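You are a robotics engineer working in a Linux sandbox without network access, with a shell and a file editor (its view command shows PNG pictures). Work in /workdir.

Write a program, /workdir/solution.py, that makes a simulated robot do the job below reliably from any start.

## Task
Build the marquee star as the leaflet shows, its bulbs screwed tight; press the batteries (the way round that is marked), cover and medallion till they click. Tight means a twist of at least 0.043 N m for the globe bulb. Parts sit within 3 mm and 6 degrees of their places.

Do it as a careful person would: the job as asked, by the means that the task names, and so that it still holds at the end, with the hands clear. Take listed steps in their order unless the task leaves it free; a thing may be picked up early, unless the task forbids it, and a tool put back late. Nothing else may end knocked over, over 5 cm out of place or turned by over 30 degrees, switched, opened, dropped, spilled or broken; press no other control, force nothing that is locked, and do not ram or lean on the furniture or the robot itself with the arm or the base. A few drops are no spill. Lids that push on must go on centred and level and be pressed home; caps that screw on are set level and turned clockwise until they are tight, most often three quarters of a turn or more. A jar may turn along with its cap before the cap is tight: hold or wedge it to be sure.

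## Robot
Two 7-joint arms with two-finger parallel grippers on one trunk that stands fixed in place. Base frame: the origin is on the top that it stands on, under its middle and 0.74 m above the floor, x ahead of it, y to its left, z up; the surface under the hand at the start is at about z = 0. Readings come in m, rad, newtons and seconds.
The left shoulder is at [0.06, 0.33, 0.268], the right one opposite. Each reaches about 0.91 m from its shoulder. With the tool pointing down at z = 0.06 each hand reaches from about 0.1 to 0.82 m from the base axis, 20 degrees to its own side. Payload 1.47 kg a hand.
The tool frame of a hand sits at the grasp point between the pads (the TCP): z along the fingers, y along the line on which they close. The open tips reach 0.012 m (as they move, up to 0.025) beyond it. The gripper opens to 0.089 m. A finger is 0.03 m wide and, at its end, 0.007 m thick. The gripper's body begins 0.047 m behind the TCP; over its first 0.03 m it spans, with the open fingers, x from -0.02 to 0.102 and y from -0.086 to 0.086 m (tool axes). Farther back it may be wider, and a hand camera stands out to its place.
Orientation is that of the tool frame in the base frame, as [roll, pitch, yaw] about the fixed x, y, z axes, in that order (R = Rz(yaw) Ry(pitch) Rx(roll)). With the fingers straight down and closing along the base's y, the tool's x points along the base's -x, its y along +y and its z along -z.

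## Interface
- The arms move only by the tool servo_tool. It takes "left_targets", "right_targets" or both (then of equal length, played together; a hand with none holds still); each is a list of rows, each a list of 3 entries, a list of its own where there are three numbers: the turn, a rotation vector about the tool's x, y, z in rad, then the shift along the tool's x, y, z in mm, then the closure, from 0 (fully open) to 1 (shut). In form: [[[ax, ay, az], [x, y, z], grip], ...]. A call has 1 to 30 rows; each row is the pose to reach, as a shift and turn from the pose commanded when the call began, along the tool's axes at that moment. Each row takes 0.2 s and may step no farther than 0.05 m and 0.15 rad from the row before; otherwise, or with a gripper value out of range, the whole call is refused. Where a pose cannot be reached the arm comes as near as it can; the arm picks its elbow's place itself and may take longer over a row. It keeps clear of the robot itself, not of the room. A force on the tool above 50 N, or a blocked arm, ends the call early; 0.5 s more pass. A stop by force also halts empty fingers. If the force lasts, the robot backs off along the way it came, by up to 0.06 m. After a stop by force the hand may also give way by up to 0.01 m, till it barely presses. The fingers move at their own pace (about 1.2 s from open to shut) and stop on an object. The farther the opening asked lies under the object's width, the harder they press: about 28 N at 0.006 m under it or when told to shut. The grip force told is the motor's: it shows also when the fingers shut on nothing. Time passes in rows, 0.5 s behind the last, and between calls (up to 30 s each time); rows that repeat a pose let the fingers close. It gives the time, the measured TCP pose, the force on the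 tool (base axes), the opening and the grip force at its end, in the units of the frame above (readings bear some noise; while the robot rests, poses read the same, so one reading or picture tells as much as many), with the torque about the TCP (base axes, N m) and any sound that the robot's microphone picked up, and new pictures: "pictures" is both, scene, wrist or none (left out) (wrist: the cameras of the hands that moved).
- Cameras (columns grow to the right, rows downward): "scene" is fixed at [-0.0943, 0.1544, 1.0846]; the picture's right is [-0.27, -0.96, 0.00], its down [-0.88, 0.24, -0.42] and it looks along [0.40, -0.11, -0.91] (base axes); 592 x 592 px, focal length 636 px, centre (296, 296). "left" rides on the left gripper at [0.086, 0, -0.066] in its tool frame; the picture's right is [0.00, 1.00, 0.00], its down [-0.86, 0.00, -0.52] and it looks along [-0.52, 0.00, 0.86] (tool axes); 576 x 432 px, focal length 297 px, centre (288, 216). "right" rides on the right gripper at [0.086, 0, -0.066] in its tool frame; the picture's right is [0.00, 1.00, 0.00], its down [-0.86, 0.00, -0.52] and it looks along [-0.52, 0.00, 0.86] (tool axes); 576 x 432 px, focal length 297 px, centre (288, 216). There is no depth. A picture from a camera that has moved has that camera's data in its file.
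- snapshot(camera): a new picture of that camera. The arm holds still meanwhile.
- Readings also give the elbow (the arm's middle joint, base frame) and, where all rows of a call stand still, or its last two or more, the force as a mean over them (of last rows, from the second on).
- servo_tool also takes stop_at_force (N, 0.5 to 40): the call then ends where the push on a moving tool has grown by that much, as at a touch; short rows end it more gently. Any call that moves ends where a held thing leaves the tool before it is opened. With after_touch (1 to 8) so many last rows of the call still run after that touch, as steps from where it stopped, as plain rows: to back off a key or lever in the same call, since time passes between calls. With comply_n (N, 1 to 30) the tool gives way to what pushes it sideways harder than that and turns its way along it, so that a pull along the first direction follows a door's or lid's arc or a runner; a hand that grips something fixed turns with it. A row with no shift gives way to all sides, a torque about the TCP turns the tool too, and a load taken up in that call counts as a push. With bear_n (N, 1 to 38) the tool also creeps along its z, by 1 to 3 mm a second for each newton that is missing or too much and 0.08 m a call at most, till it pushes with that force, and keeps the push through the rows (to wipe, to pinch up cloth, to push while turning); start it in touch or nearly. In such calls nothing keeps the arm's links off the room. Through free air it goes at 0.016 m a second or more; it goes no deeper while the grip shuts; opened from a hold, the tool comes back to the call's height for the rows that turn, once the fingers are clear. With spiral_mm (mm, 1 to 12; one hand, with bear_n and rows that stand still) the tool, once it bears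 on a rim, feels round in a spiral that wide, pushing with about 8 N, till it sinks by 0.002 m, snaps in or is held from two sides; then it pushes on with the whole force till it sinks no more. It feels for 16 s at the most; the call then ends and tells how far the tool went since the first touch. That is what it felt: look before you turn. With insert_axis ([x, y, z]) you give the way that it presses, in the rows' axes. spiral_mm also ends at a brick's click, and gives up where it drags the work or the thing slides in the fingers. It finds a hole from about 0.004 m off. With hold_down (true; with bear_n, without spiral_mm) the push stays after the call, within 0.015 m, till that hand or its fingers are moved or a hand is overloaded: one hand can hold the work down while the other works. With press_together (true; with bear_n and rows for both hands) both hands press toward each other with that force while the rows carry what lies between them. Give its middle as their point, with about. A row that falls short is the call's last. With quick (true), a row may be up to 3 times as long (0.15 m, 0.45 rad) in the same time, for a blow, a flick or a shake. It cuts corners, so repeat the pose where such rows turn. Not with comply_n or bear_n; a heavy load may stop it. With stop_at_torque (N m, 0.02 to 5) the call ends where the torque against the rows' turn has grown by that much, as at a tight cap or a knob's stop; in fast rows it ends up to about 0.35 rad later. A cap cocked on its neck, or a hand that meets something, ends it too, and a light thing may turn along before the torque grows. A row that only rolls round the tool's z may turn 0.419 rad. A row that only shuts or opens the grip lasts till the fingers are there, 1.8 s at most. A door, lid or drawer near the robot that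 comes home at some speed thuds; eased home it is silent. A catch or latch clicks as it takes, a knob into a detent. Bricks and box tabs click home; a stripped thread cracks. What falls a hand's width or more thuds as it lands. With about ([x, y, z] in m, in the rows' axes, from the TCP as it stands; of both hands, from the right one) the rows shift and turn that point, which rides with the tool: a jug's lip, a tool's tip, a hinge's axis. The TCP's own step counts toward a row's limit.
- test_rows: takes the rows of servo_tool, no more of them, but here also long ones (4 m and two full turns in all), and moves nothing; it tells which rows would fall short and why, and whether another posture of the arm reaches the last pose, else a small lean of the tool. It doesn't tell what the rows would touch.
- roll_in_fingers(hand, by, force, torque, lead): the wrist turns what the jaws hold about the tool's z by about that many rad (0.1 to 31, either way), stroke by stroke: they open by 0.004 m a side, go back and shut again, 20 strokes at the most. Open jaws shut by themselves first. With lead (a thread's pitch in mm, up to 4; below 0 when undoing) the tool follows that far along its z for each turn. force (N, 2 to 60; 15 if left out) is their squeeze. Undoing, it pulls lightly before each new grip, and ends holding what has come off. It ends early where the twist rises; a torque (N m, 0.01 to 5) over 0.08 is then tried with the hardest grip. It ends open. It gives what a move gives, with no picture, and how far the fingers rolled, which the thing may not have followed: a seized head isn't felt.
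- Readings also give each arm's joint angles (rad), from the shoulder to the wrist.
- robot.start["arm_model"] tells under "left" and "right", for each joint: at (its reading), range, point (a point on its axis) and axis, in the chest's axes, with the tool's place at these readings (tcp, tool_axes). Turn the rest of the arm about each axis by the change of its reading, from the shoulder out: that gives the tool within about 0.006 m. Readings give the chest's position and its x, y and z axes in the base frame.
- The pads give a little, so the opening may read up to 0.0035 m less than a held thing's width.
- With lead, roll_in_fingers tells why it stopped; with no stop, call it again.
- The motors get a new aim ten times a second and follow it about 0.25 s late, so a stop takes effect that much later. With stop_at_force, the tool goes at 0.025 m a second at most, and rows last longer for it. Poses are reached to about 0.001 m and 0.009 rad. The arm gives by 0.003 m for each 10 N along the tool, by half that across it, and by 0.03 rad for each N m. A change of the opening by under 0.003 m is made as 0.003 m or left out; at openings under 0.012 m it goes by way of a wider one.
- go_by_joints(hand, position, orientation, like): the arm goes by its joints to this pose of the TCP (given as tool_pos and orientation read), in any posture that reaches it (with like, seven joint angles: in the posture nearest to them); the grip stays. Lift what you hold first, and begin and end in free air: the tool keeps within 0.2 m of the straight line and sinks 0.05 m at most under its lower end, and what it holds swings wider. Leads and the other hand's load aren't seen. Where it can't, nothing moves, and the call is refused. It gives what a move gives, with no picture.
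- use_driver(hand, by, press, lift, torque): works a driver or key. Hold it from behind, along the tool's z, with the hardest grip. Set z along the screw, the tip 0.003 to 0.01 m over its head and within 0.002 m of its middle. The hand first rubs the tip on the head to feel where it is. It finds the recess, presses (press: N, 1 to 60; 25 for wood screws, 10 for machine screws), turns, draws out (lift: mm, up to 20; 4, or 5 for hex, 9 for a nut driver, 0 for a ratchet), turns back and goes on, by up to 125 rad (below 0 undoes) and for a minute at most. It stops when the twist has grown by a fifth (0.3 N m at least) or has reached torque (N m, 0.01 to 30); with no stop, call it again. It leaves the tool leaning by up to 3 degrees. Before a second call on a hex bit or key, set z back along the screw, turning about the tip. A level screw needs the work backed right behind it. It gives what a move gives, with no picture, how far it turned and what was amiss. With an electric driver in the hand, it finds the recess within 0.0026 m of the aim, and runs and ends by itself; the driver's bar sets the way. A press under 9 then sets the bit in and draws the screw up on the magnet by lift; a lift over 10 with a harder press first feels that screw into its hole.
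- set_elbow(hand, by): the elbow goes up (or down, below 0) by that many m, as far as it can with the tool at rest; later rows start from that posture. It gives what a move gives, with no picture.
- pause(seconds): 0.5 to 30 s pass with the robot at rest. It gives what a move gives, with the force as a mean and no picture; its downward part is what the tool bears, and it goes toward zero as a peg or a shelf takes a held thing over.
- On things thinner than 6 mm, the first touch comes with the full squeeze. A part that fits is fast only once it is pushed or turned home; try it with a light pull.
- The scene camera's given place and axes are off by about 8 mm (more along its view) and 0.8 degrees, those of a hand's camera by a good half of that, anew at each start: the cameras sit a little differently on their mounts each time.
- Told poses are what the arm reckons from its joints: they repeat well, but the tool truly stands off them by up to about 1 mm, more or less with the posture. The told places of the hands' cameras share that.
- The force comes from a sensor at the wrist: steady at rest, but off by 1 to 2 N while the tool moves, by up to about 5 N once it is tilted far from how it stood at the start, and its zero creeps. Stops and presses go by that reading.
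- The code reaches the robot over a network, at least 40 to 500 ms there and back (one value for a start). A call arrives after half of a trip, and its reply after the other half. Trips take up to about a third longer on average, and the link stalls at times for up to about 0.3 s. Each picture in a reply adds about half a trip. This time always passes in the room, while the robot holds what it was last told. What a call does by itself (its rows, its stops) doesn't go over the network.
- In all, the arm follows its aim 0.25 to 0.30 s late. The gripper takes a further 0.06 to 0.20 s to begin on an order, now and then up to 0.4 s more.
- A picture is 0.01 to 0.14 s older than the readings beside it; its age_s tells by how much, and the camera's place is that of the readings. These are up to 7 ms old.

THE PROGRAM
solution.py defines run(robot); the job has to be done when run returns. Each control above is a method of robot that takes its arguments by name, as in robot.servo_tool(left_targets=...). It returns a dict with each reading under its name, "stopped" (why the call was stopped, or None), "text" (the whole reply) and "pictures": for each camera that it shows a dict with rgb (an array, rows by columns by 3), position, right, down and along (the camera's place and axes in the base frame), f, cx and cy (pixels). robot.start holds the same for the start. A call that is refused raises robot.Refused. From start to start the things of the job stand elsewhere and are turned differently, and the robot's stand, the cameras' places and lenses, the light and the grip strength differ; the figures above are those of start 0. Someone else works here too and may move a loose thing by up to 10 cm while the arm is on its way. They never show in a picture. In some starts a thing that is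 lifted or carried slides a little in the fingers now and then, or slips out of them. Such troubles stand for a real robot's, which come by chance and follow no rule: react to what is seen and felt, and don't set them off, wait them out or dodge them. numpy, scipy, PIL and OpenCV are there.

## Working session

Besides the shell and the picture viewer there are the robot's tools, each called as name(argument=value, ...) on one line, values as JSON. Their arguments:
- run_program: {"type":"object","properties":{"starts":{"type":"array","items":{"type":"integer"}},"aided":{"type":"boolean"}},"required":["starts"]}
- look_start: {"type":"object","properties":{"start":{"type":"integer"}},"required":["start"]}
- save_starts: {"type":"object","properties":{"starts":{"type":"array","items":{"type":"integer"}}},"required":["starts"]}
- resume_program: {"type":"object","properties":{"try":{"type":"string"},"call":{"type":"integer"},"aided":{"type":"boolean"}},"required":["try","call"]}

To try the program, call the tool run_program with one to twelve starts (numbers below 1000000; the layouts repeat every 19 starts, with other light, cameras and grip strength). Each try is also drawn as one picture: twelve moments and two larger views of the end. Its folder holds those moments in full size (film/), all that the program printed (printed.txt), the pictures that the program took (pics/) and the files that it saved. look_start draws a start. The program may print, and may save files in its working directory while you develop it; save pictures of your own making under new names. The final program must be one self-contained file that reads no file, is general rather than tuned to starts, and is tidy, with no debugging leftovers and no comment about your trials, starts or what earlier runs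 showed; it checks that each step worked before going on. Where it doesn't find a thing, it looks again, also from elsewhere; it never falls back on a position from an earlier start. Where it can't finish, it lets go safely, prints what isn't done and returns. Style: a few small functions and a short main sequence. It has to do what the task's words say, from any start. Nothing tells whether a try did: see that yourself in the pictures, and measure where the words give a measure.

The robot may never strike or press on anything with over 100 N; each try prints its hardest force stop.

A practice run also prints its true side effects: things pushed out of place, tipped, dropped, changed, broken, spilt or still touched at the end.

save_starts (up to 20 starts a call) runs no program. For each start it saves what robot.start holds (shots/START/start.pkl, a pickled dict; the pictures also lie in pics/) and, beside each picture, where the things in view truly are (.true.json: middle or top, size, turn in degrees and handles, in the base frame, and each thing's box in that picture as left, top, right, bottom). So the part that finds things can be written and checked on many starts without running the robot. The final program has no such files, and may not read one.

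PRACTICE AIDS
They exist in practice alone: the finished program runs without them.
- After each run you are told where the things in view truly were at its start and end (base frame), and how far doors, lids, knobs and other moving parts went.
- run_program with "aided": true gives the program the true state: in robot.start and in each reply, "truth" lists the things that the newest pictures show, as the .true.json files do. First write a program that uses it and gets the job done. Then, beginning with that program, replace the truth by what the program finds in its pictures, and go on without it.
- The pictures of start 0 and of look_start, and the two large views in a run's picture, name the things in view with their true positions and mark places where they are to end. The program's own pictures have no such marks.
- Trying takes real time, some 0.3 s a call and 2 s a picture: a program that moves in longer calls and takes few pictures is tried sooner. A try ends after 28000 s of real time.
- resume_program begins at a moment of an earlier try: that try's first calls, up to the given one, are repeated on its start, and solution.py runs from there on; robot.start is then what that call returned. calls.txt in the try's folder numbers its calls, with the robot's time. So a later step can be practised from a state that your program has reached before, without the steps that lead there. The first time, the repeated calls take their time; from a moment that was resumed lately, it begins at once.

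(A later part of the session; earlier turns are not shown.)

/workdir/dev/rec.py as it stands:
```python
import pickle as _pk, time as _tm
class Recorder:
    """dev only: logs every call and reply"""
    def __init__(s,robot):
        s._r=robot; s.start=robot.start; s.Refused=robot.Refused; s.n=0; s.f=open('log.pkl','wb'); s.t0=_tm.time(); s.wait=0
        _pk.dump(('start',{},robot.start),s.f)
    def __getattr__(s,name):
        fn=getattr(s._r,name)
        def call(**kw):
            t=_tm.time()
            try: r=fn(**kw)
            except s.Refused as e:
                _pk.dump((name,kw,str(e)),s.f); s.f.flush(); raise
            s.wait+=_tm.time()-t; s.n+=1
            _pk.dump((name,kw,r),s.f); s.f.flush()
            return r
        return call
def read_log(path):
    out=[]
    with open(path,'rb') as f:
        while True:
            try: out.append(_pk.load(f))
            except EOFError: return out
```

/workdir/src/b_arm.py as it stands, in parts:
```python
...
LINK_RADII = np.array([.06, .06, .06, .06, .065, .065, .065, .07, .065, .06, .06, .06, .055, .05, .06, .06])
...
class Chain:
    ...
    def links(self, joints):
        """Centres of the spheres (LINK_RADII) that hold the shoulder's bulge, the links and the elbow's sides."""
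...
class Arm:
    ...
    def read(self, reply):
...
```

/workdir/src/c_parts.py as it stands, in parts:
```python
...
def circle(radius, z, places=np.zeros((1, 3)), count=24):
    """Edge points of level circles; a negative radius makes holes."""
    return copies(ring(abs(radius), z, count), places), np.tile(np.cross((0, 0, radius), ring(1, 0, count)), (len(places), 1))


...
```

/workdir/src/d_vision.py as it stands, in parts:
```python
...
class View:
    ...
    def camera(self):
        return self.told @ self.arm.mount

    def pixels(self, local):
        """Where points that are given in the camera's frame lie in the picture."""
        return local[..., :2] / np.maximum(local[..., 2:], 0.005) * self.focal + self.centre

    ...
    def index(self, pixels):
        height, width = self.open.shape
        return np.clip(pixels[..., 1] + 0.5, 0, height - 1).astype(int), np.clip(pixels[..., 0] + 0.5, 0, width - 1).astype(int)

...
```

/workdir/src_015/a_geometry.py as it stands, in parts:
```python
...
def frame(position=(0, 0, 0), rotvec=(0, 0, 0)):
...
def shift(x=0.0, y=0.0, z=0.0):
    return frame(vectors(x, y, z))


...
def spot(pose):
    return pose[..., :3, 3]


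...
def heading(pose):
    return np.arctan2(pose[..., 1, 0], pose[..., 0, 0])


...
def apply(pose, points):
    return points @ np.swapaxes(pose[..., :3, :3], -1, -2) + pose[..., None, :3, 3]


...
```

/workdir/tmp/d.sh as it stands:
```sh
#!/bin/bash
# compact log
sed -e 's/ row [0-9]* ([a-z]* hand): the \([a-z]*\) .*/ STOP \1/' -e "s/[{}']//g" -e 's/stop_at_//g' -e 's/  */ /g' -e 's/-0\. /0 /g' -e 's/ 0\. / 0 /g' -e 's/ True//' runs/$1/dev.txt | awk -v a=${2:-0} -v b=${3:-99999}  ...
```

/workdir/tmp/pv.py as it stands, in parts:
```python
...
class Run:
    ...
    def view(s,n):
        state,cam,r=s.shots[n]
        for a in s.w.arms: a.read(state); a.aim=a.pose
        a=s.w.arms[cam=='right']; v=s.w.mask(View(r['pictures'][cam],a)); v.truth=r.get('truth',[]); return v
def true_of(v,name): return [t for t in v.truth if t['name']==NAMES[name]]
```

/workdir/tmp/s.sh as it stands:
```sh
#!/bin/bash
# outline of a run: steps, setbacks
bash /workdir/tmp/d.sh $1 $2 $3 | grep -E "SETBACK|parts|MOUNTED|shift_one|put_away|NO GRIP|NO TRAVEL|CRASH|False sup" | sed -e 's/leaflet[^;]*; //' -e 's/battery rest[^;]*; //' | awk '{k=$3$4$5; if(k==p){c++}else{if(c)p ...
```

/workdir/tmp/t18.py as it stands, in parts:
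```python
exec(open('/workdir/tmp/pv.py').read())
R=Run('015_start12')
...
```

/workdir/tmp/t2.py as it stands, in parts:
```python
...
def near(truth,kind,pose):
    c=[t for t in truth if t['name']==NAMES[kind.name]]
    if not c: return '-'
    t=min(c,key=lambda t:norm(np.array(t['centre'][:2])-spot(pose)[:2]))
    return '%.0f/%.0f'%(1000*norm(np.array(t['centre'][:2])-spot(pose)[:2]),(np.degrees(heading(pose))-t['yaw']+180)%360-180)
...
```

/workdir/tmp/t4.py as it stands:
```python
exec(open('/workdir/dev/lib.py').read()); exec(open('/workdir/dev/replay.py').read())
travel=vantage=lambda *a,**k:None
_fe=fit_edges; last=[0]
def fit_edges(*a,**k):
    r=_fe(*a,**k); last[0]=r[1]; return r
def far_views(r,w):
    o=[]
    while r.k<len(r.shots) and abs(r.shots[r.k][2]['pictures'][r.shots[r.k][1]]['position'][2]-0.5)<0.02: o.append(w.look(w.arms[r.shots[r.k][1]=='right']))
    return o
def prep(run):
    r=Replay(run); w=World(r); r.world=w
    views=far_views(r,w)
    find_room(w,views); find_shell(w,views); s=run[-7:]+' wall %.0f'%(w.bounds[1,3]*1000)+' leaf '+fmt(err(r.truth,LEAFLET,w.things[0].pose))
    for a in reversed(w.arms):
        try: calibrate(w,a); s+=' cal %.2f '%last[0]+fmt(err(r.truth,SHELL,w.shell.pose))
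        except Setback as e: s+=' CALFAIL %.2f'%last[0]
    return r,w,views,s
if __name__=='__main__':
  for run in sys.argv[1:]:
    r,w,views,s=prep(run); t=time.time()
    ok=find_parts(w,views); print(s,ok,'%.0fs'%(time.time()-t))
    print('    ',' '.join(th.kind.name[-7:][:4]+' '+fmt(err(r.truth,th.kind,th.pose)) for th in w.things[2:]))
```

```bash
cd /workdir && export OMP_NUM_THREADS=1 && cat tmp/v.py tmp/pv.py; grep -h "see cover" runs/016_start18/dev.txt runs/016_start16/dev.txt runs/016_start20/dev.txt | cut -c1-150
```

```text
import cv2,numpy as np,sys,glob
# v.py cols scale run:call[:tag] ...
cols,sc=int(sys.argv[1]),float(sys.argv[2]); ims=[]
for a in sys.argv[3:]:
    p=a.split(':'); f=sorted(glob.glob('/workdir/runs/%s/v%03d_%s*.jpg'%(p[0],int(p[1]),p[2] if len(p)>2 else '')))[0]
    im=cv2.imread(f)
    if sc>0: im=im[230:760,290:860]
    im=cv2.resize(im,None,fx=abs(sc),fy=abs(sc),interpolation=3); cv2.putText(im,a,(4,16),0,.5,(0,255,255),1); ims.append(im)
ims+=[ims[0]*0]*(-len(ims)%cols)
cv2.imwrite('/workdir/tmp/m.png',np.vstack([np.hstack(ims[k:k+cols]) for k in range(0,len(ims),cols)]))
# helper: calibrated views at given calls
exec(open('/workdir/tmp/t4.py').read().split("if __name__")[0])
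import os
class Run:
    def __init__(s,run):
        s.run='/workdir/runs/'+run; s.L=read_log(s.run+'/log.pkl'); s.shots={}; s.states={}; n=0; state=s.L[0][2]
        for name,kw,r in s.L[1:]:
            if isinstance(r,str): continue
            n+=1
            if 'left_tool_pos' in r: state=r
            s.states[n]=state
            if name=='snapshot': s.shots[n]=(state,kw['camera'],r)
        f=s.run+'/cal.pkl'
        if not os.path.exists(f):
            r,w,views,_=prep(s.run); pickle.dump(([a.mount for a in w.arms],w.table,w.bounds,w.covered,w.things[0].pose,w.shell.pose),open(f,'wb'))
        mounts,table,bounds,covered,leaf,shell=pickle.load(open(f,'rb'))
        class R: start=s.L[0][2]
        s.w=w=World(R); w.table,w.bounds,w.covered=table,bounds,covered; w.shell=Thing(SHELL,shell); w.things=[Thing(LEAFLET,leaf),w.shell]
        for a,m in zip(w.arms,mounts): a.mount=m; a.doubt=0.001
    def view(s,n):
        state,cam,r=s.shots[n]
        for a in s.w.arms: a.read(state); a.aim=a.pose
        a=s.w.arms[cam=='right']; v=s.w.mask(View(r['pictures'][cam],a)); v.truth=r.get('truth',[]); return v
def true_of(v,name): return [t for t in v.truth if t['name']==NAMES[name]]
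132  192   see cover True sup 0.84 [ 197.2 -338.8    0.     0.     0.    68.8] moved 4.6 err 2/0/89
140  204   see cover True sup 0.75 [ 199.  -336.6    0.     0.     0.    68.9] moved 2.8 err 1/0/89
145  209   see cover True sup 0.71 [ 199.2 -337.3    0.     0.     0.    69.3] moved 0.7 err 1/0/89
305  434   see cover True sup 0.88 [ 599.6 -242.1    0.     0.     0.    44.6] moved 1.0 err 2/0/-0
309  440   see cover True sup 0.93 [ 598.8 -242.5    0.     0.     0.    44.6] moved 0.8 err 2/0/-0
314  445   see cover True sup 0.40 [ 599.8 -242.3    0.     0.     0.    44.5] moved 0.9 err 2/0/-1
129  198   see cover True sup 0.70 [110.   35.1   0.    0.    0.   78.7] moved 2.9 err 0/0/-89
133  203   see cover True sup 0.68 [109.   33.9   0.    0.    0.   78.6] moved 1.6 err 1/0/-89
138  209   see cover True sup 0.44 [109.   33.8   0.    0.    0.   78.4] moved 0.1 err 2/0/-90
321  523   see cover True sup 0.80 [179.3 120.4   0.    0.    0.  179.8] moved 47.3 err 1/0/-0
325  527   see cover True sup 0.63 [179.8 121.    0.    0.    0.  179.3] moved 0.8 err 2/0/-1
330  533   see cover True sup 0.03 [ 178.4  120.7    0.     0.     0.  -179.9] moved 1.5 err 1/-0/0
189  336   see cover True sup 0.88 [ 206.9 -472.7    0.     0.     0.    48.5] moved 1.1 err 1/-0/0
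196  346   see cover True sup 0.97 [ 206.1 -472.8    0.     0.     0.    48.6] moved 0.9 err 1/0/1
201  353   see cover True sup 0.96 [ 206.5 -472.6    0.     0.     0.    48.4] moved 0.6 err 1/0/0
```

```bash
cd /workdir && export OMP_NUM_THREADS=1 OPENBLAS_NUM_THREADS=1 && cat > tmp/cv1.py <<'EOF'
exec(open('/workdir/tmp/pv.py').read())
ims=[]
for run,calls in (('016_start16',(129,133,321)),('016_start18',(132,140,305)),('016_start20',(189,196,201))):
    R=Run(run)
    for c in calls:
        v=R.view(c); t=true_of(v,'cover')[0]
        p=frame(np.array(t['middle'])*(1,1,0))
        px=v.pixels(apply(inv(v.camera),spot(p)[None]+(0,0,.008)))[0].astype(int)
        rgb=R.shots[c][2]['pictures'][R.shots[c][1]]['rgb']; rgb=np.pad(rgb,((90,90),(90,90),(0,0)))
        im=cv2.resize(rgb[px[1]+20:px[1]+160,px[0]+10:px[0]+170,::-1],None,fx=2.6,fy=2.6,interpolation=3); im=np.clip(im*1.6,0,255).astype(np.uint8)
        cv2.putText(im,'%s:%d'%(run,c),(4,16),0,.5,(0,255,255),1); ims.append(im)
cv2.imwrite('tmp/m.png',np.vstack([np.hstack(ims[k:k+3]) for k in range(0,9,3)]))
EOF
python tmp/cv1.py
```

```text
Traceback (most recent call last):
  File "/workdir/tmp/cv1.py", line 7, in <module>
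    p=frame(np.array(t['middle'])*(1,1,0))
                     ~^^^^^^^^^^
KeyError: 'middle'
```

View /workdir/tmp/m.png

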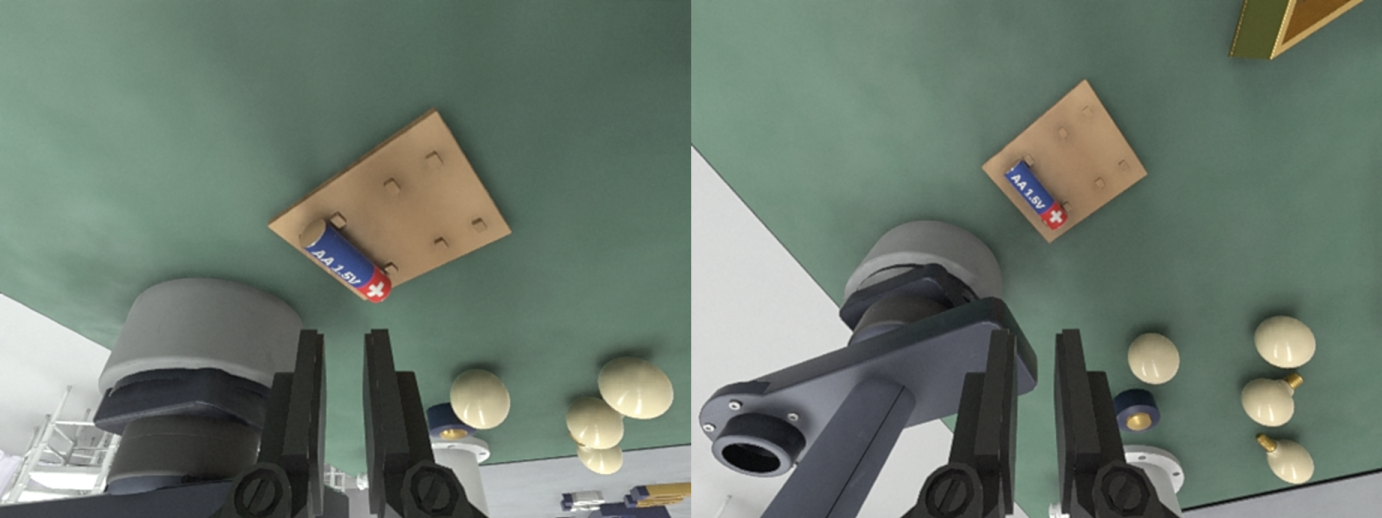

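```bash
cd /workdir && export OMP_NUM_THREADS=1 OPENBLAS_NUM_THREADS=1 && grep -n "def err" -A22 dev/lib.py dev/replay.py | cut -c1-200 | head -40
```

```text
dev/replay.py:3:def err(truth,kind,pose):
dev/replay.py-4-    """(xy error mm, z error mm, yaw error deg) against the nearest true thing"""
dev/replay.py-5-    c=[t for t in truth if t['name']==NAMES[kind.name]]
dev/replay.py-6-    if not c: return (np.nan,)*3
dev/replay.py-7-    poses=pose@FIFTHS@shift(x=0.012) if kind is FACE else pose[None]
dev/replay.py-8-    P=spot(poses@frame(MID.get(kind.name,(0,0,0))))
dev/replay.py-9-    D=cdist(P[:,:2],np.array([t['centre'][:2] for t in c])); i,j=np.unravel_index(D.argmin(),D.shape); t=c[j]
dev/replay.py-10-    h=np.degrees(heading(pose))
dev/replay.py-11-    wrap=lambda a,m:(a+m/2)%m-m/2
dev/replay.py-12-    if kind is BULB: y=wrap(np.degrees(np.arctan2(pose[1,2],pose[0,2]))-t['yaw']-180,360) if t['tilt']>10 else 0; return 1000*D[i,j],1000*(P[i,2]-t['centre'][2]),y,np.degrees(slant(po
dev/replay.py-13-    y={'shell':wrap(h-t['yaw']-90,360),'face':wrap(h-t['yaw']-90,72),'holder':wrap(h-t['yaw'],360),'cover':wrap(h-t['yaw'],180),'medallion':0,'leaflet':wrap(h-t['yaw']-90,360),'batter
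dev/replay.py-14-    return 1000*D[i,j],1000*(P[i,2]-t['centre'][2]),y
dev/replay.py-15-def fmt(e): return '/'.join('%.0f'%x for x in e)
dev/replay.py-16-class Replay:
dev/replay.py-17-    class Refused(Exception): pass
dev/replay.py-18-    def __init__(s,run):
dev/replay.py-19-        L=read_log(run+'/log.pkl'); s.start=L[0][2]; s.shots=[]; T={}; state=s.start
dev/replay.py-20-        for name,kw,rep in L:
dev/replay.py-21-            if isinstance(rep,str): continue
dev/replay.py-22-            for t in rep.get('truth',[]): T[(t['name'],tuple(t['centre']))]=t
dev/replay.py-23-            if 'left_tool_pos' in rep: state=rep
dev/replay.py-24-            if name=='snapshot': s.shots.append((state,kw['camera'],rep))
dev/replay.py-25-        s.truth=list(T.values()); s.k=0
```

```bash
cd /workdir && export OMP_NUM_THREADS=1 OPENBLAS_NUM_THREADS=1 && sed -i "s/t\['middle'\]/t['centre']/" tmp/cv1.py && python tmp/cv1.py
```

```text
(no output)
```

View /workdir/tmp/m.png

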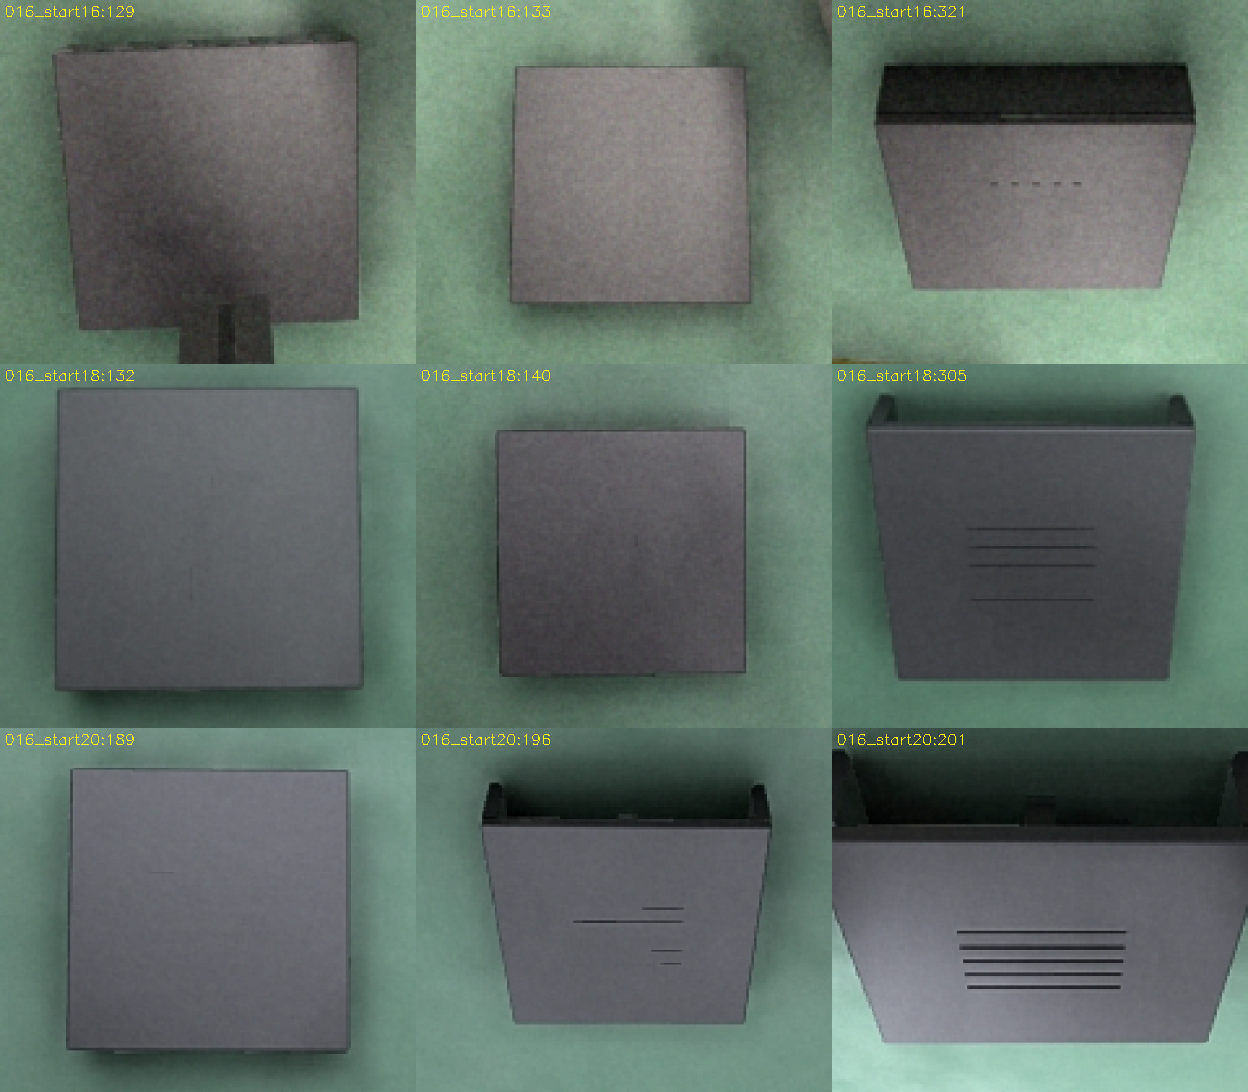

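```bash
cd /workdir && bash tmp/s.sh 016_start34; n=$(grep -m1 SETBACK runs/016_start34/dev.txt | awk '{print $1}'); bash tmp/d.sh 016_start34 $((n-12)) 9999; cat tmp/c.py; python tmp/c.py 016_start34 $((n-6)) $((n+14))
```

```text
 61 75 parts shell 281 221 0; face 262 533 0; holder 326 -50 0; battery 162 33 11; battery 207 20 11; cover 
 93 147 MOUNTED battery
   x2
167 267 MOUNTED cover
195 306 MOUNTED face
296 466 MOUNTED bulb
   x3
515 826 SETBACK in travel : the right arm was stopped: stopped (right hand): the arm was blocked (hand on something outside); the commanded pose is no
561 885 parts shell 285 220 0; holder 326 -49 0; medallion 169 -226 0; bulb 427 -124 18; bulb 247 -83 19
563 920 SETBACK in travel : the right arm was stopped: stopped (right hand): the arm was blocked; the commanded pose is now the measured one
615 985 parts shell 285 220 0; holder 326 -49 0; medallion 169 -226 0; bulb 427 -124 17; bulb 247 -83 19
616 1018 SETBACK in travel : the right arm was stopped: stopped (right hand): the arm was blocked; the commanded pose is now the measured one
503 798 l bear_n: 3 z 75.9 w 39.2 F -1.1 1.6 2.9 Tz 0.08 q7 -1.52 
504 799 l bear_n: 3 z 75.9 w 39.2 F -0.9 1.9 2.9 Tz 0.08 q7 -1.56 
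505 800 l bear_n: 3 z 75.8 w 39.2 F -1.1 1.7 3.0 Tz 0.09 q7 -1.60 
506 801 l bear_n: 3 z 75.8 w 39.2 F -1.5 1.2 2.9 Tz 0.1 q7 -1.63 
507 802 l bear_n: 3 z 75.8 w 39.2 F -1.4 1.2 3.0 Tz 0.1 q7 -1.67 
508 803 l bear_n: 3 z 75.8 w 39.2 F -1.3 1.4 3.2 Tz 0.11 q7 -1.71 
509 804 l bear_n: 3 z 75.8 w 39.2 F -1.2 1.3 3.0 Tz 0.37 q7 -1.74 
509 804 MOUNTED bulb
511 807 == fit_bulb
511 807 == stand_bulb
511 807 choose bulb [246.6 -83.1 19.1] None 6.0s
511 807 choose bulb [ 427.1 -124.2 17.4] (right, tilt 63) 1.4s
515 826 r go_by_joints z 122.5 w 54.0 F 1.6 1.0 -1.4 Tz 0.13 q7 -2.60 stopped (right hand): the arm was blocked (hand on something outside); the 
515 826 SETBACK in travel : the right arm was stopped: stopped (right hand): the arm was blocked (hand on something outside); the commanded pose is no
515 826 == clear_hands
516 829 == survey
561 885 parts leaflet 482 288 0; shell 285 220 0; holder 326 -49 0; battery rest 183 27 0; medallion 169 -226 0; bulb 427 -124 18; bulb 247 -83 19
561 885 == fit_bulb
561 885 == stand_bulb
561 885 choose bulb [ 427.2 -124.4 17.8] (right, tilt 63) 10.1s
563 920 r go_by_joints z 124.8 w 48.9 F -0.1 0.2 0.4 Tz 0.03 q7 -2.44 stopped (right hand): the arm was blocked; the commanded pose is now the me
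563 920 SETBACK in travel : the right arm was stopped: stopped (right hand): the arm was blocked; the commanded pose is now the measured one
563 920 == clear_hands
564 922 == survey
615 985 parts leaflet 482 288 0; shell 285 220 0; holder 326 -49 0; battery rest 184 27 0; medallion 169 -226 0; bulb 427 -124 17; bulb 247 -83 19
615 985 == fit_bulb
615 985 == stand_bulb
615 985 choose bulb [ 427.1 -124.2 17.1] (right, tilt 63) 10.0s
616 1018 r go_by_joints z 124.4 w 48.9 F 0.2 0.3 0.5 Tz 0.05 q7 -2.44 stopped (right hand): the arm was blocked; the commanded pose is now the me
616 1018 SETBACK in travel : the right arm was stopped: stopped (right hand): the arm was blocked; the commanded pose is now the measured one
616 1018 == clear_hands
617 1020 END real 2187 cpu 168
import sys,numpy as np
exec(open('/workdir/dev/rec.py').read())
np.set_printoptions(precision=2,suppress=True,linewidth=200)
L=read_log('/workdir/runs/%s/log.pkl'%sys.argv[1]); n=0
a,b=int(sys.argv[2]),int(sys.argv[3])
for name,kw,r in L[1:]:
    if not isinstance(r,str): n+=1
    if a<=n<=b:
        if isinstance(r,str): print('REF',kw.get('hand'),np.round(kw.get('position',0),3),np.round(kw.get('like',0),2)); continue
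        if name in('snapshot','test_rows'): continue
        h=kw.get('hand') or ('left' if 'left_targets' in kw else 'right'); t=kw.get(h+'_targets')
        std=('time','left_','right_','chest','right joints','left joints')
        print(n,h[0],name[:5],(len(t),np.r_[t[-1][0],t[-1][1],t[-1][2]].round(2).tolist()) if t else '',(np.array(r[h+'_tool_pos'])*1000).round().astype(int).tolist(),'w',r[h+'_gripper_width'],'q',np.round(r[h+'_joint angles'],2).tolist(),*[l[:200] for l in r['text'].split('\n') if not l.startswith(std)])
509 l servo (1, [-0.0, -0.0, 0.04, 0.0, -0.0, 0.0, 1.0]) [300, 151, 76] w 0.0392 q [0.73, -0.29, -0.09, 2.84, -0.05, 0.59, -1.74]
510 l servo (1, [-0.0, 0.0, 0.0, 0.0, 0.0, 0.0, 0.42]) [300, 151, 75] w 0.0519 q [0.73, -0.28, -0.1, 2.84, -0.05, 0.58, -1.74]
511 l servo (3, [-0.0, 0.0, 0.0, 0.0, 0.0, -70.0, 0.42]) [299, 152, 146] w 0.0519 q [0.72, -0.49, -0.08, 2.75, -0.05, 0.87, -1.74]
512 r servo (1, [0.0, -0.0, 0.0, 0.0, 0.0, 0.0, 0.4]) [511, -112, 822] w 0.054 q [0.61, 0.0, -0.16, 0.8, -0.0, 1.2, 2.4]
513 l go_by  [510, 112, 822] w 0.0519 q [0.54, 0.01, -0.09, 0.78, -0.0, 1.21, -1.74]
514 r go_by  [616, -78, 380] w 0.054 q [0.4, 0.49, -0.09, 0.97, 0.23, 1.62, -0.16]
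515 r go_by  [495, -132, 122] w 0.054 q [0.18, 0.94, 0.03, 1.12, 0.42, 2.01, -2.6] the right wrist leant on something, up to 57 N hardest press of base, trunk or arm so far: 56 N stops so far: 1 stopped (right hand): the arm was blocked (hand on something outside); the commanded pose is now the measured one
516 r servo (10, [-0.0, -0.0, -0.0, 40.27, -3.15, -24.98, 0.4]) [495, -132, 170] w 0.054 q [0.17, 0.87, 0.05, 1.09, 0.43, 2.09, -2.55] the right wrist leant on something, up to 39 N hardest press of base, trunk or arm so far: 56 N stops so far: 1
517 r go_by  [608, -87, 422] w 0.054 q [0.3, 0.45, 0.04, 0.92, 0.21, 1.66, -2.52] hardest press of base, trunk or arm so far: 56 N stops so far: 1
518 r go_by  [511, -112, 821] w 0.054 q [0.37, 0.01, 0.08, 0.78, 0.0, 1.22, -2.5] hardest press of base, trunk or arm so far: 56 N stops so far: 1
519 l go_by  [538, 203, 405] w 0.0519 q [0.3, 0.01, -0.24, 1.59, 0.41, 1.51, -1.5] hardest press of base, trunk or arm so far: 56 N stops so far: 1
522 l go_by  [458, 249, 439] w 0.0517 q [0.23, -0.16, 0.0, 1.61, -0.05, 1.71, -1.21] hardest press of base, trunk or arm so far: 56 N stops so far: 1
525 l go_by  [361, 346, 439] w 0.0519 q [-0.02, -0.48, 0.0, 1.87, -0.05, 1.78, -0.87] hardest press of base, trunk or arm so far: 56 N stops so far: 1
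528 l go_by  [200, 77, 423] w 0.0519 q [0.38, -0.54, 0.46, 1.88, 0.17, 1.87, 2.65] hardest press of base, trunk or arm so far: 56 N stops so far: 1
```

```bash
cd /workdir && export OMP_NUM_THREADS=1 OPENBLAS_NUM_THREADS=1 && cat > tmp/w1.py <<'EOF'
exec(open('/workdir/tmp/pv.py').read())
np.set_printoptions(precision=3,suppress=True)
R=Run('016_start34'); w=R.w; print(w.bounds, spot(w.things[0].pose),heading(w.things[0].pose))
a=w.arms[1]
for c in (515,516,563,616):
    a.read(R.states[c]); L=a.chain.links(a.joints[None])[0]; print(c,a.joints); print(L[9:14], ((w.bounds[1,3]-L@w.bounds[1,:3]-LINK_RADII)*1000).round()[9:14])
    print([l for l in R.states[c]['text'].split('\n') if 'leant' in l])
import glob
for f in sorted(glob.glob('/workdir/runs/016_*/log.pkl')):
    L=read_log(f); s=set()
    for name,kw,r in L:
        if isinstance(r,dict):
            for l in r.get('text','').split('\n'):
                if 'leant' in l or 'hardest' in l: s.add(l)
    print(f,s)
EOF
python tmp/w1.py; ls runs/016_start34 | grep -v jpg; ls runs/016_start34/film
```

```text
[[ 0.     0.    -2.    -0.002]
 [ 0.999  0.051  0.     0.739]] [0.482 0.288 0.   ] 0.14105898207754583
515 [ 0.18   0.935  0.033  1.115  0.417  2.012 -2.595]
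[[ 0.522 -0.239  0.347]
 [ 0.588 -0.225  0.329]
 [ 0.655 -0.211  0.311]
 [ 0.619 -0.165  0.202]
 [ 0.652 -0.174  0.223]] [170. 103.  36.  74.  47.]
['the right wrist leant on something, up to 57 N']
516 [ 0.166  0.874  0.051  1.086  0.426  2.087 -2.548]
[[ 0.518 -0.242  0.381]
 [ 0.586 -0.228  0.37 ]
 [ 0.653 -0.214  0.358]
 [ 0.618 -0.165  0.25 ]
 [ 0.651 -0.174  0.272]] [174. 105.  37.  75.  48.]
['the right wrist leant on something, up to 39 N']
563 [-0.176  1.018  0.637  1.155  0.037  1.974 -2.438]
[[ 0.526 -0.279  0.336]
 [ 0.59  -0.256  0.32 ]
 [ 0.655 -0.233  0.303]
 [ 0.614 -0.176  0.202]
 [ 0.647 -0.183  0.223]] [168. 102.  37.  80.  52.]
['the right wrist leant on something, up to 21 N']
616 [-0.178  1.019  0.642  1.155  0.031  1.974 -2.44 ]
[[ 0.526 -0.279  0.336]
 [ 0.59  -0.256  0.32 ]
 [ 0.655 -0.233  0.303]
 [ 0.614 -0.176  0.202]
 [ 0.647 -0.183  0.223]] [168. 102.  37.  80.  52.]
['the right wrist leant on something, up to 12 N']
/workdir/runs/016_start16/log.pkl set()
/workdir/runs/016_start17/log.pkl set()
/workdir/runs/016_start18/log.pkl set()
/workdir/runs/016_start19/log.pkl set()
/workdir/runs/016_start20/log.pkl set()
/workdir/runs/016_start21/log.pkl set()
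/workdir/runs/016_start23/log.pkl set()
/workdir/runs/016_start30/log.pkl set()
/workdir/runs/016_start31/log.pkl {'stops so far: 2, the hardest at 53 N', 'stops so far: 1, the hardest at 53 N'}
/workdir/runs/016_start32/log.pkl set()
/workdir/runs/016_start33/log.pkl set()
/workdir/runs/016_start34/log.pkl {'the right wrist leant on something, up to 21 N', 'the right wrist leant on something, up to 14 N', 'hardest press of base, trunk or arm so far: 56 N', 'the right wrist leant on something, up to 39 N', 'the right wrist leant on something, up to 12 N', 'the right wrist leant on something, up to 57 N'}
cal.pkl
calls.txt
dev.txt
film
film.png
log.pkl
pics
printed.txt
solution.py
00_0s.png
01_39s.png
02_104s.png
03_130s.png
04_179s.png
05_247s.png
06_343s.png
07_478s.png
08_654s.png
09_766s.png
10_917s.png
11_1020s.png
```

View /workdir/runs/016_start34/film.png

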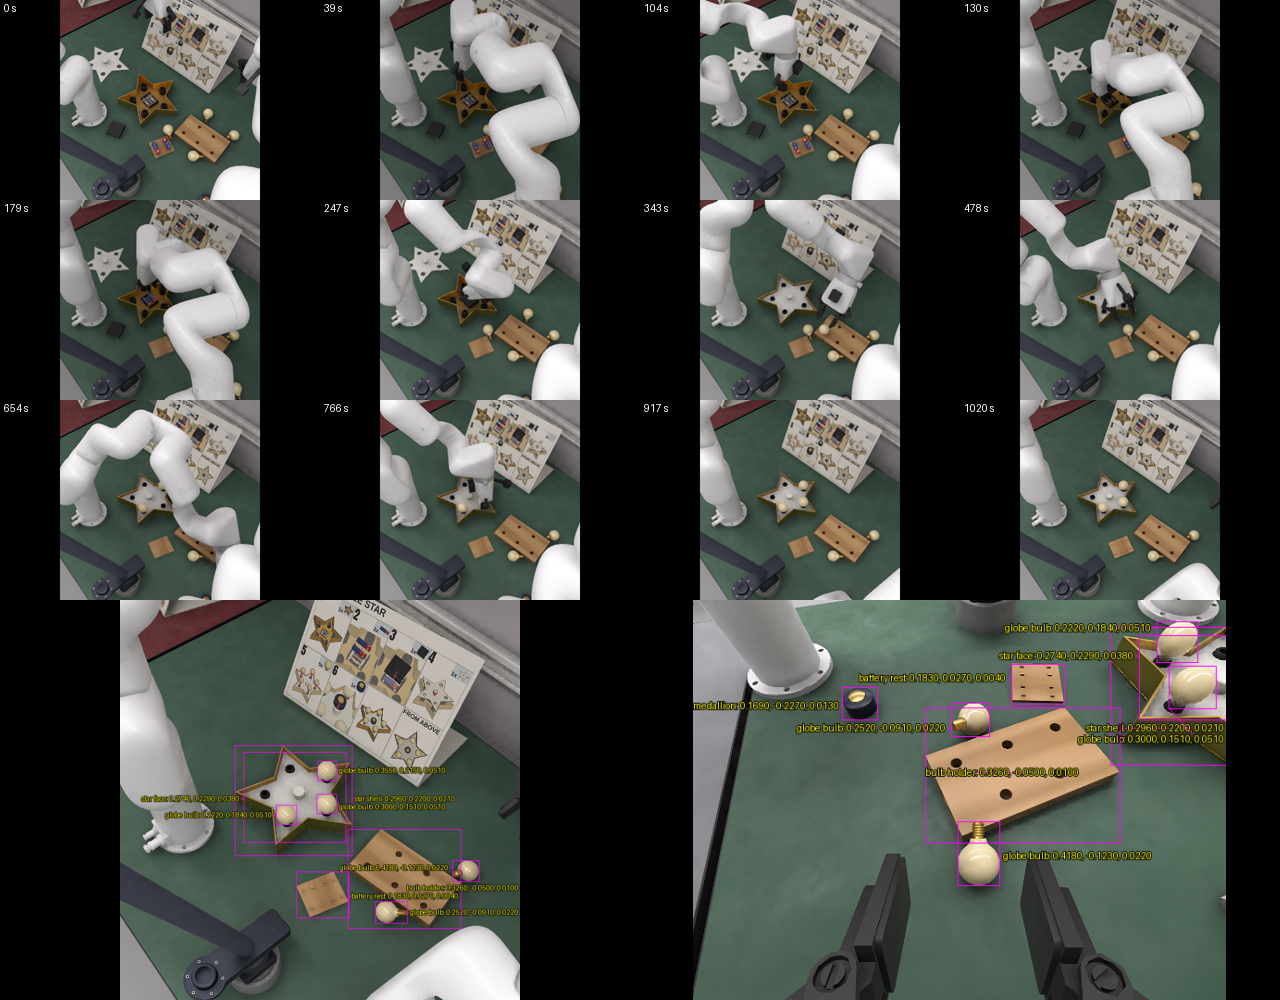

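```bash
cd /workdir && export OMP_NUM_THREADS=1 OPENBLAS_NUM_THREADS=1 && cat > tmp/w2.py <<'EOF'
exec(open('/workdir/tmp/pv.py').read())
R=Run('016_start34'); w=R.w
P=np.array([[0.71,-0.2,0.28]]); out=[]
for c in R.shots:
    st,cam,r=R.shots[c]; p=r['pictures'][cam]; d=P[0]-p['position']; z=d@p['along']
    if z>0.05:
        u,v=d@p['right']/z*p['f']+p['cx'],d@p['down']/z*p['f']+p['cy']
        out.append((max(abs(u-288)/288,abs(v-216)/216),c,u,v))
out.sort(); print(out[:8]); ims=[]
for _,c,u,v in out[:6]:
    st,cam,r=R.shots[c]; im=r['pictures'][cam]['rgb'][...,::-1].copy(); cv2.circle(im,(int(u),int(v)),6,(0,0,255),1); cv2.putText(im,str(c),(4,16),0,.5,(0,255,255),1); ims.append(im)
cv2.imwrite('tmp/m.png',np.vstack([np.hstack(ims[k:k+3]) for k in range(0,6,3)]))
EOF
python tmp/w2.py
```

```text
[(np.float64(0.7879545220307915), 22, np.float64(514.930902344868), np.float64(236.59281310100124)), (np.float64(0.7880447127758153), 543, np.float64(514.9568772794348), np.float64(236.19487600770987)), (np.float64(0.788122528177145), 597, np.float64(514.9792881150178), np.float64(237.51428780480902)), (np.float64(0.9462109214062727), 612, np.float64(186.71502836645584), np.float64(420.3815590237549)), (np.float64(0.9487911331546891), 558, np.float64(186.68235644747114), np.float64(420.93888476141285)), (np.float64(1.0617007338889477), 589, np.float64(-17.769811360016945), np.float64(422.56453499318184)), (np.float64(1.06493076449306), 536, np.float64(-18.700060174001237), np.float64(423.2187497085257)), (np.float64(1.2649016207841317), 581, np.float64(607.3930529121684), np.float64(489.21875008937246))]
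```

View /workdir/tmp/m.png

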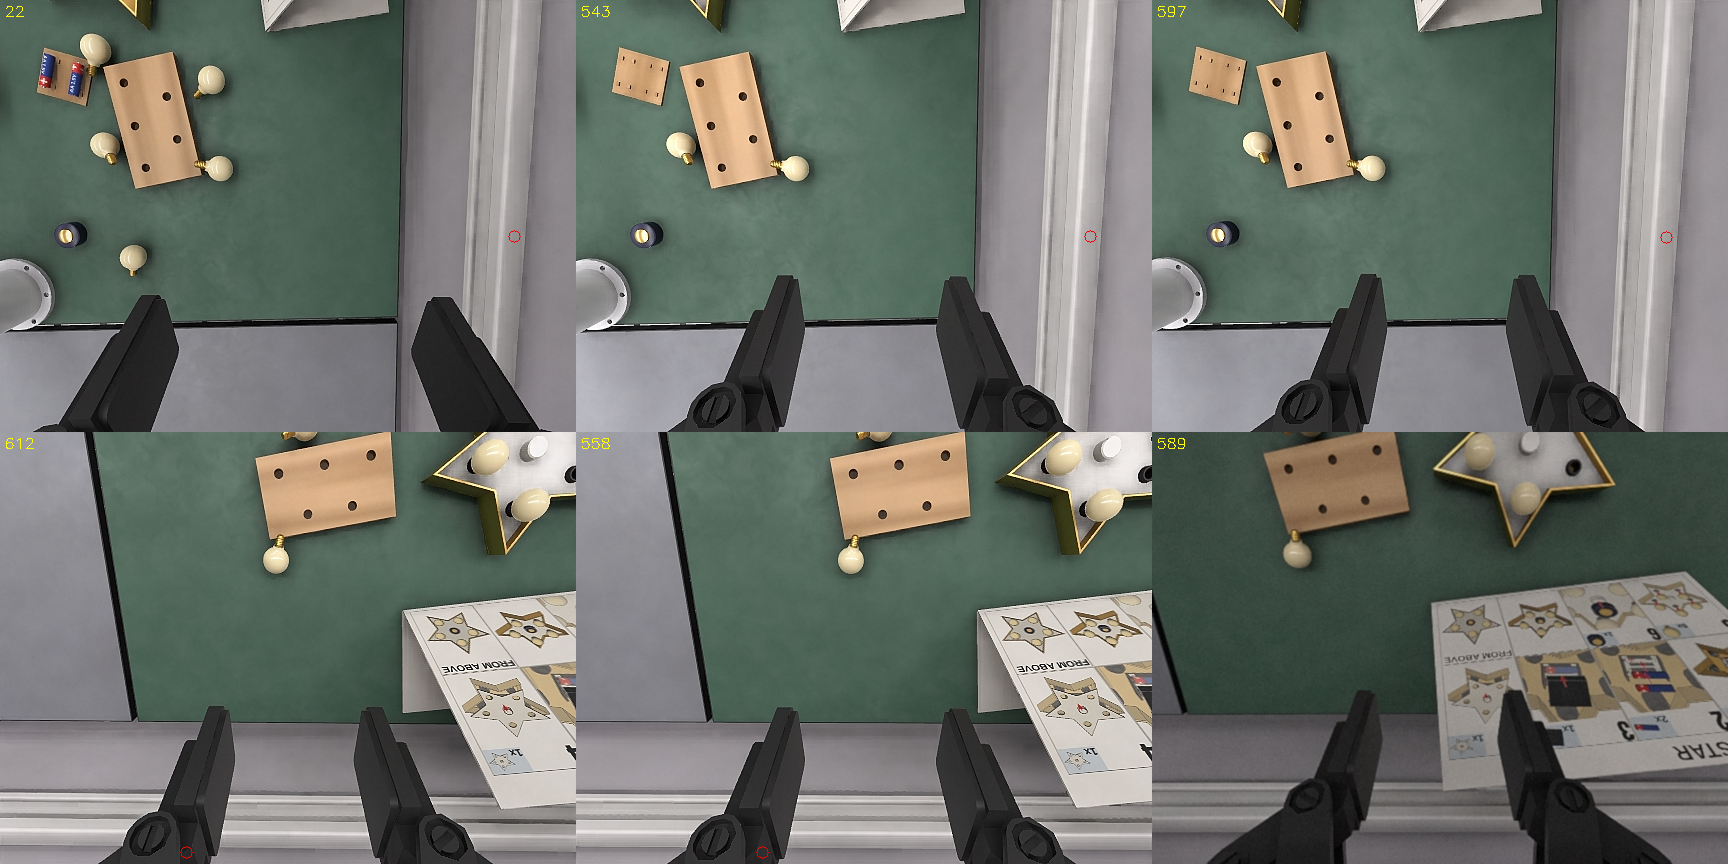

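```bash
cd /workdir && export OMP_NUM_THREADS=1 OPENBLAS_NUM_THREADS=1 && cat > tmp/w3.py <<'EOF'
exec(open('/workdir/tmp/pv.py').read())
R=Run('016_start34'); w=R.w; n=w.bounds[1,:3]; t=np.cross((0,0,1),n)
D=np.arange(0.6,0.8,0.0005); Z=np.arange(0.36,-0.02,-0.0005); ims=[]
# back-project each view onto the (depth,z) plane, averaging along the wall
for c in (22,612,589):
    v=R.view(c); acc=np.zeros((len(Z),len(D),3)); cnt=np.zeros((len(Z),len(D),1))
    for s in np.arange(-0.3,0.05,0.02):
        P=D[None,:,None]*n+Z[:,None,None]*(0,0,1)+s*t
        loc=(P-spot(v.camera))@v.camera[:3,:3]; i=v.index(v.pixels(loc)); m=v.open[i][...,None]
        acc+=v.image[i]*m; cnt+=m
    ims.append((acc/np.maximum(cnt,1)).mean(2)); print(spot(v.camera))
g=[np.clip(abs(ndimage.gaussian_filter(im,1.0,order=(1,0)))*25,0,1) for im in ims]
im=(np.stack([g[0],g[1],g[1]],-1)*255).astype(np.uint8)
out=np.hstack([im]+[cv2.cvtColor(np.clip(i*90,0,255).astype(np.uint8),cv2.COLOR_GRAY2BGR) for i in ims[:2]]).copy()
for z in np.arange(0,0.36,0.05): cv2.putText(out,'%.2f'%z,(0,int((0.36-z)*2000)),0,.4,(0,0,255),1)
for d in np.arange(0.6,0.8,0.05): cv2.putText(out,'|%.2f'%d,(int((d-.6)*2000),750),0,.4,(0,0,255),1)
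cv2.imwrite('tmp/m.png',out)
EOF
python tmp/w3.py
```

```text
[ 0.5 -0.1  0.5]
[ 0.4 -0.1  0.5]
[0.4 0.1 0.5]
```

View /workdir/tmp/m.png

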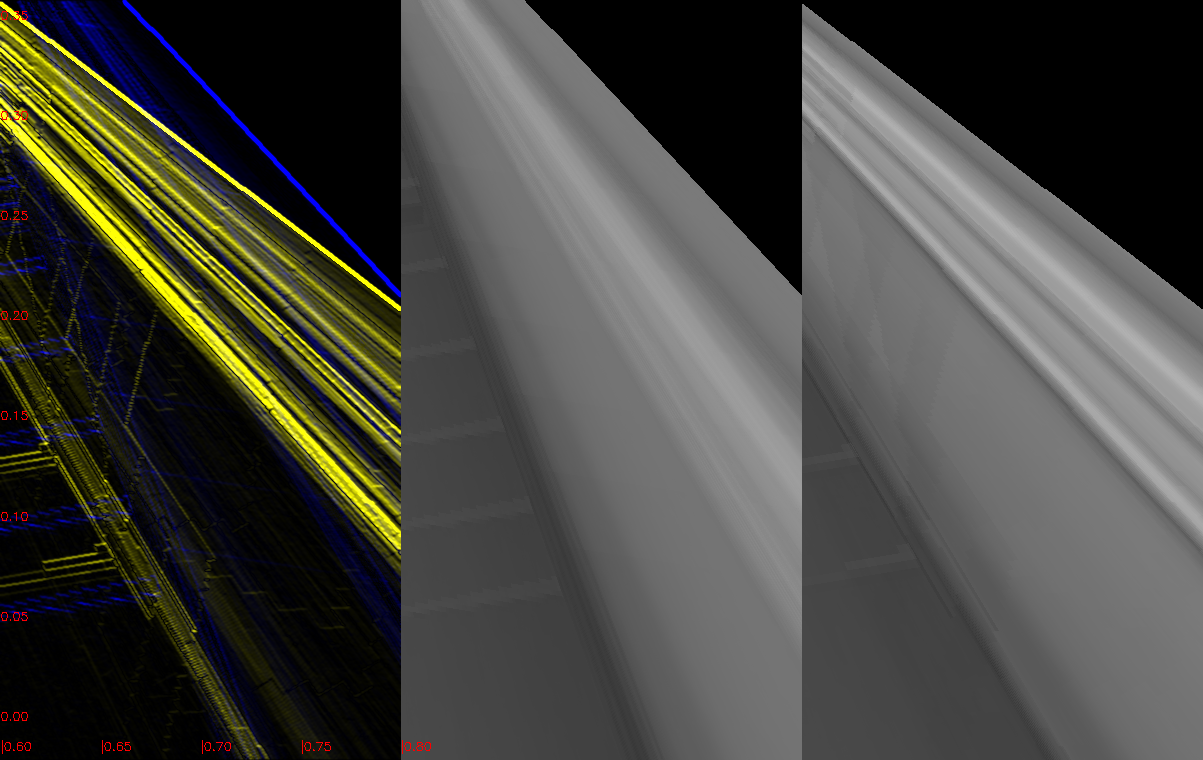

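```bash
cd /workdir && export OMP_NUM_THREADS=1 OPENBLAS_NUM_THREADS=1 && cat > tmp/w4.py <<'EOF'
exec(open('/workdir/tmp/pv.py').read())
import glob
ims=[]
for run in ('016_start34','016_start17','016_start19','016_start21'):
  R=Run(run); w=R.w; p=R.L[0][2]['pictures']['scene']
  T=np.array([R.states[c]['time'] for c in sorted(R.states)]); C=sorted(R.states)
  for f in sorted(glob.glob('runs/%s/film/*.png'%run)):
    t=float(f.split('_')[-1][:-5]); near=[C[i] for i in np.flatnonzero(abs(T-t)<2.0)]
    if len(near)<2: continue
    q=np.array([R.states[c]['left_joint angles']+R.states[c]['right_joint angles'] for c in near])
    if np.ptp(q[:,[0,1,2,3,4,5,7,8,9,10,11,12]],axis=0).max()>0.05: continue
    im=cv2.imread(f); sc=im.shape[0]/592; ok=False
    for a in w.arms:
        a.read(R.states[near[0]]); L=a.chain.links(a.joints[None])[0]; L=np.vstack([L,spot(a.pose@shift(z=-0.25))]); rad=np.append(LINK_RADII,0.05)
        for k,(c,r) in enumerate(zip(L,rad)):
            d=c-p['position']; z=d@p['along']; u,v=(d@p['right']/z*p['f']+p['cx'])*sc,(d@p['down']/z*p['f']+p['cy'])*sc
            if k>=10 and z>0.1: cv2.circle(im,(int(u),int(v)),int(r/z*p['f']*sc),(0,0,255) if k==len(L)-1 else (255,128,0),1)
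            if k==len(L)-1 and 60<u<im.shape[1]-60 and 60<v<im.shape[0]-60: ok=True
    if ok: ims.append(cv2.resize(im,(520,520)))
print(len(ims)); ims=(ims+[ims[0]*0]*6)[:6]
cv2.imwrite('tmp/m.png',np.vstack([np.hstack(ims[k:k+3]) for k in range(0,6,3)]))
EOF
python tmp/w4.py
```

```text
13
```

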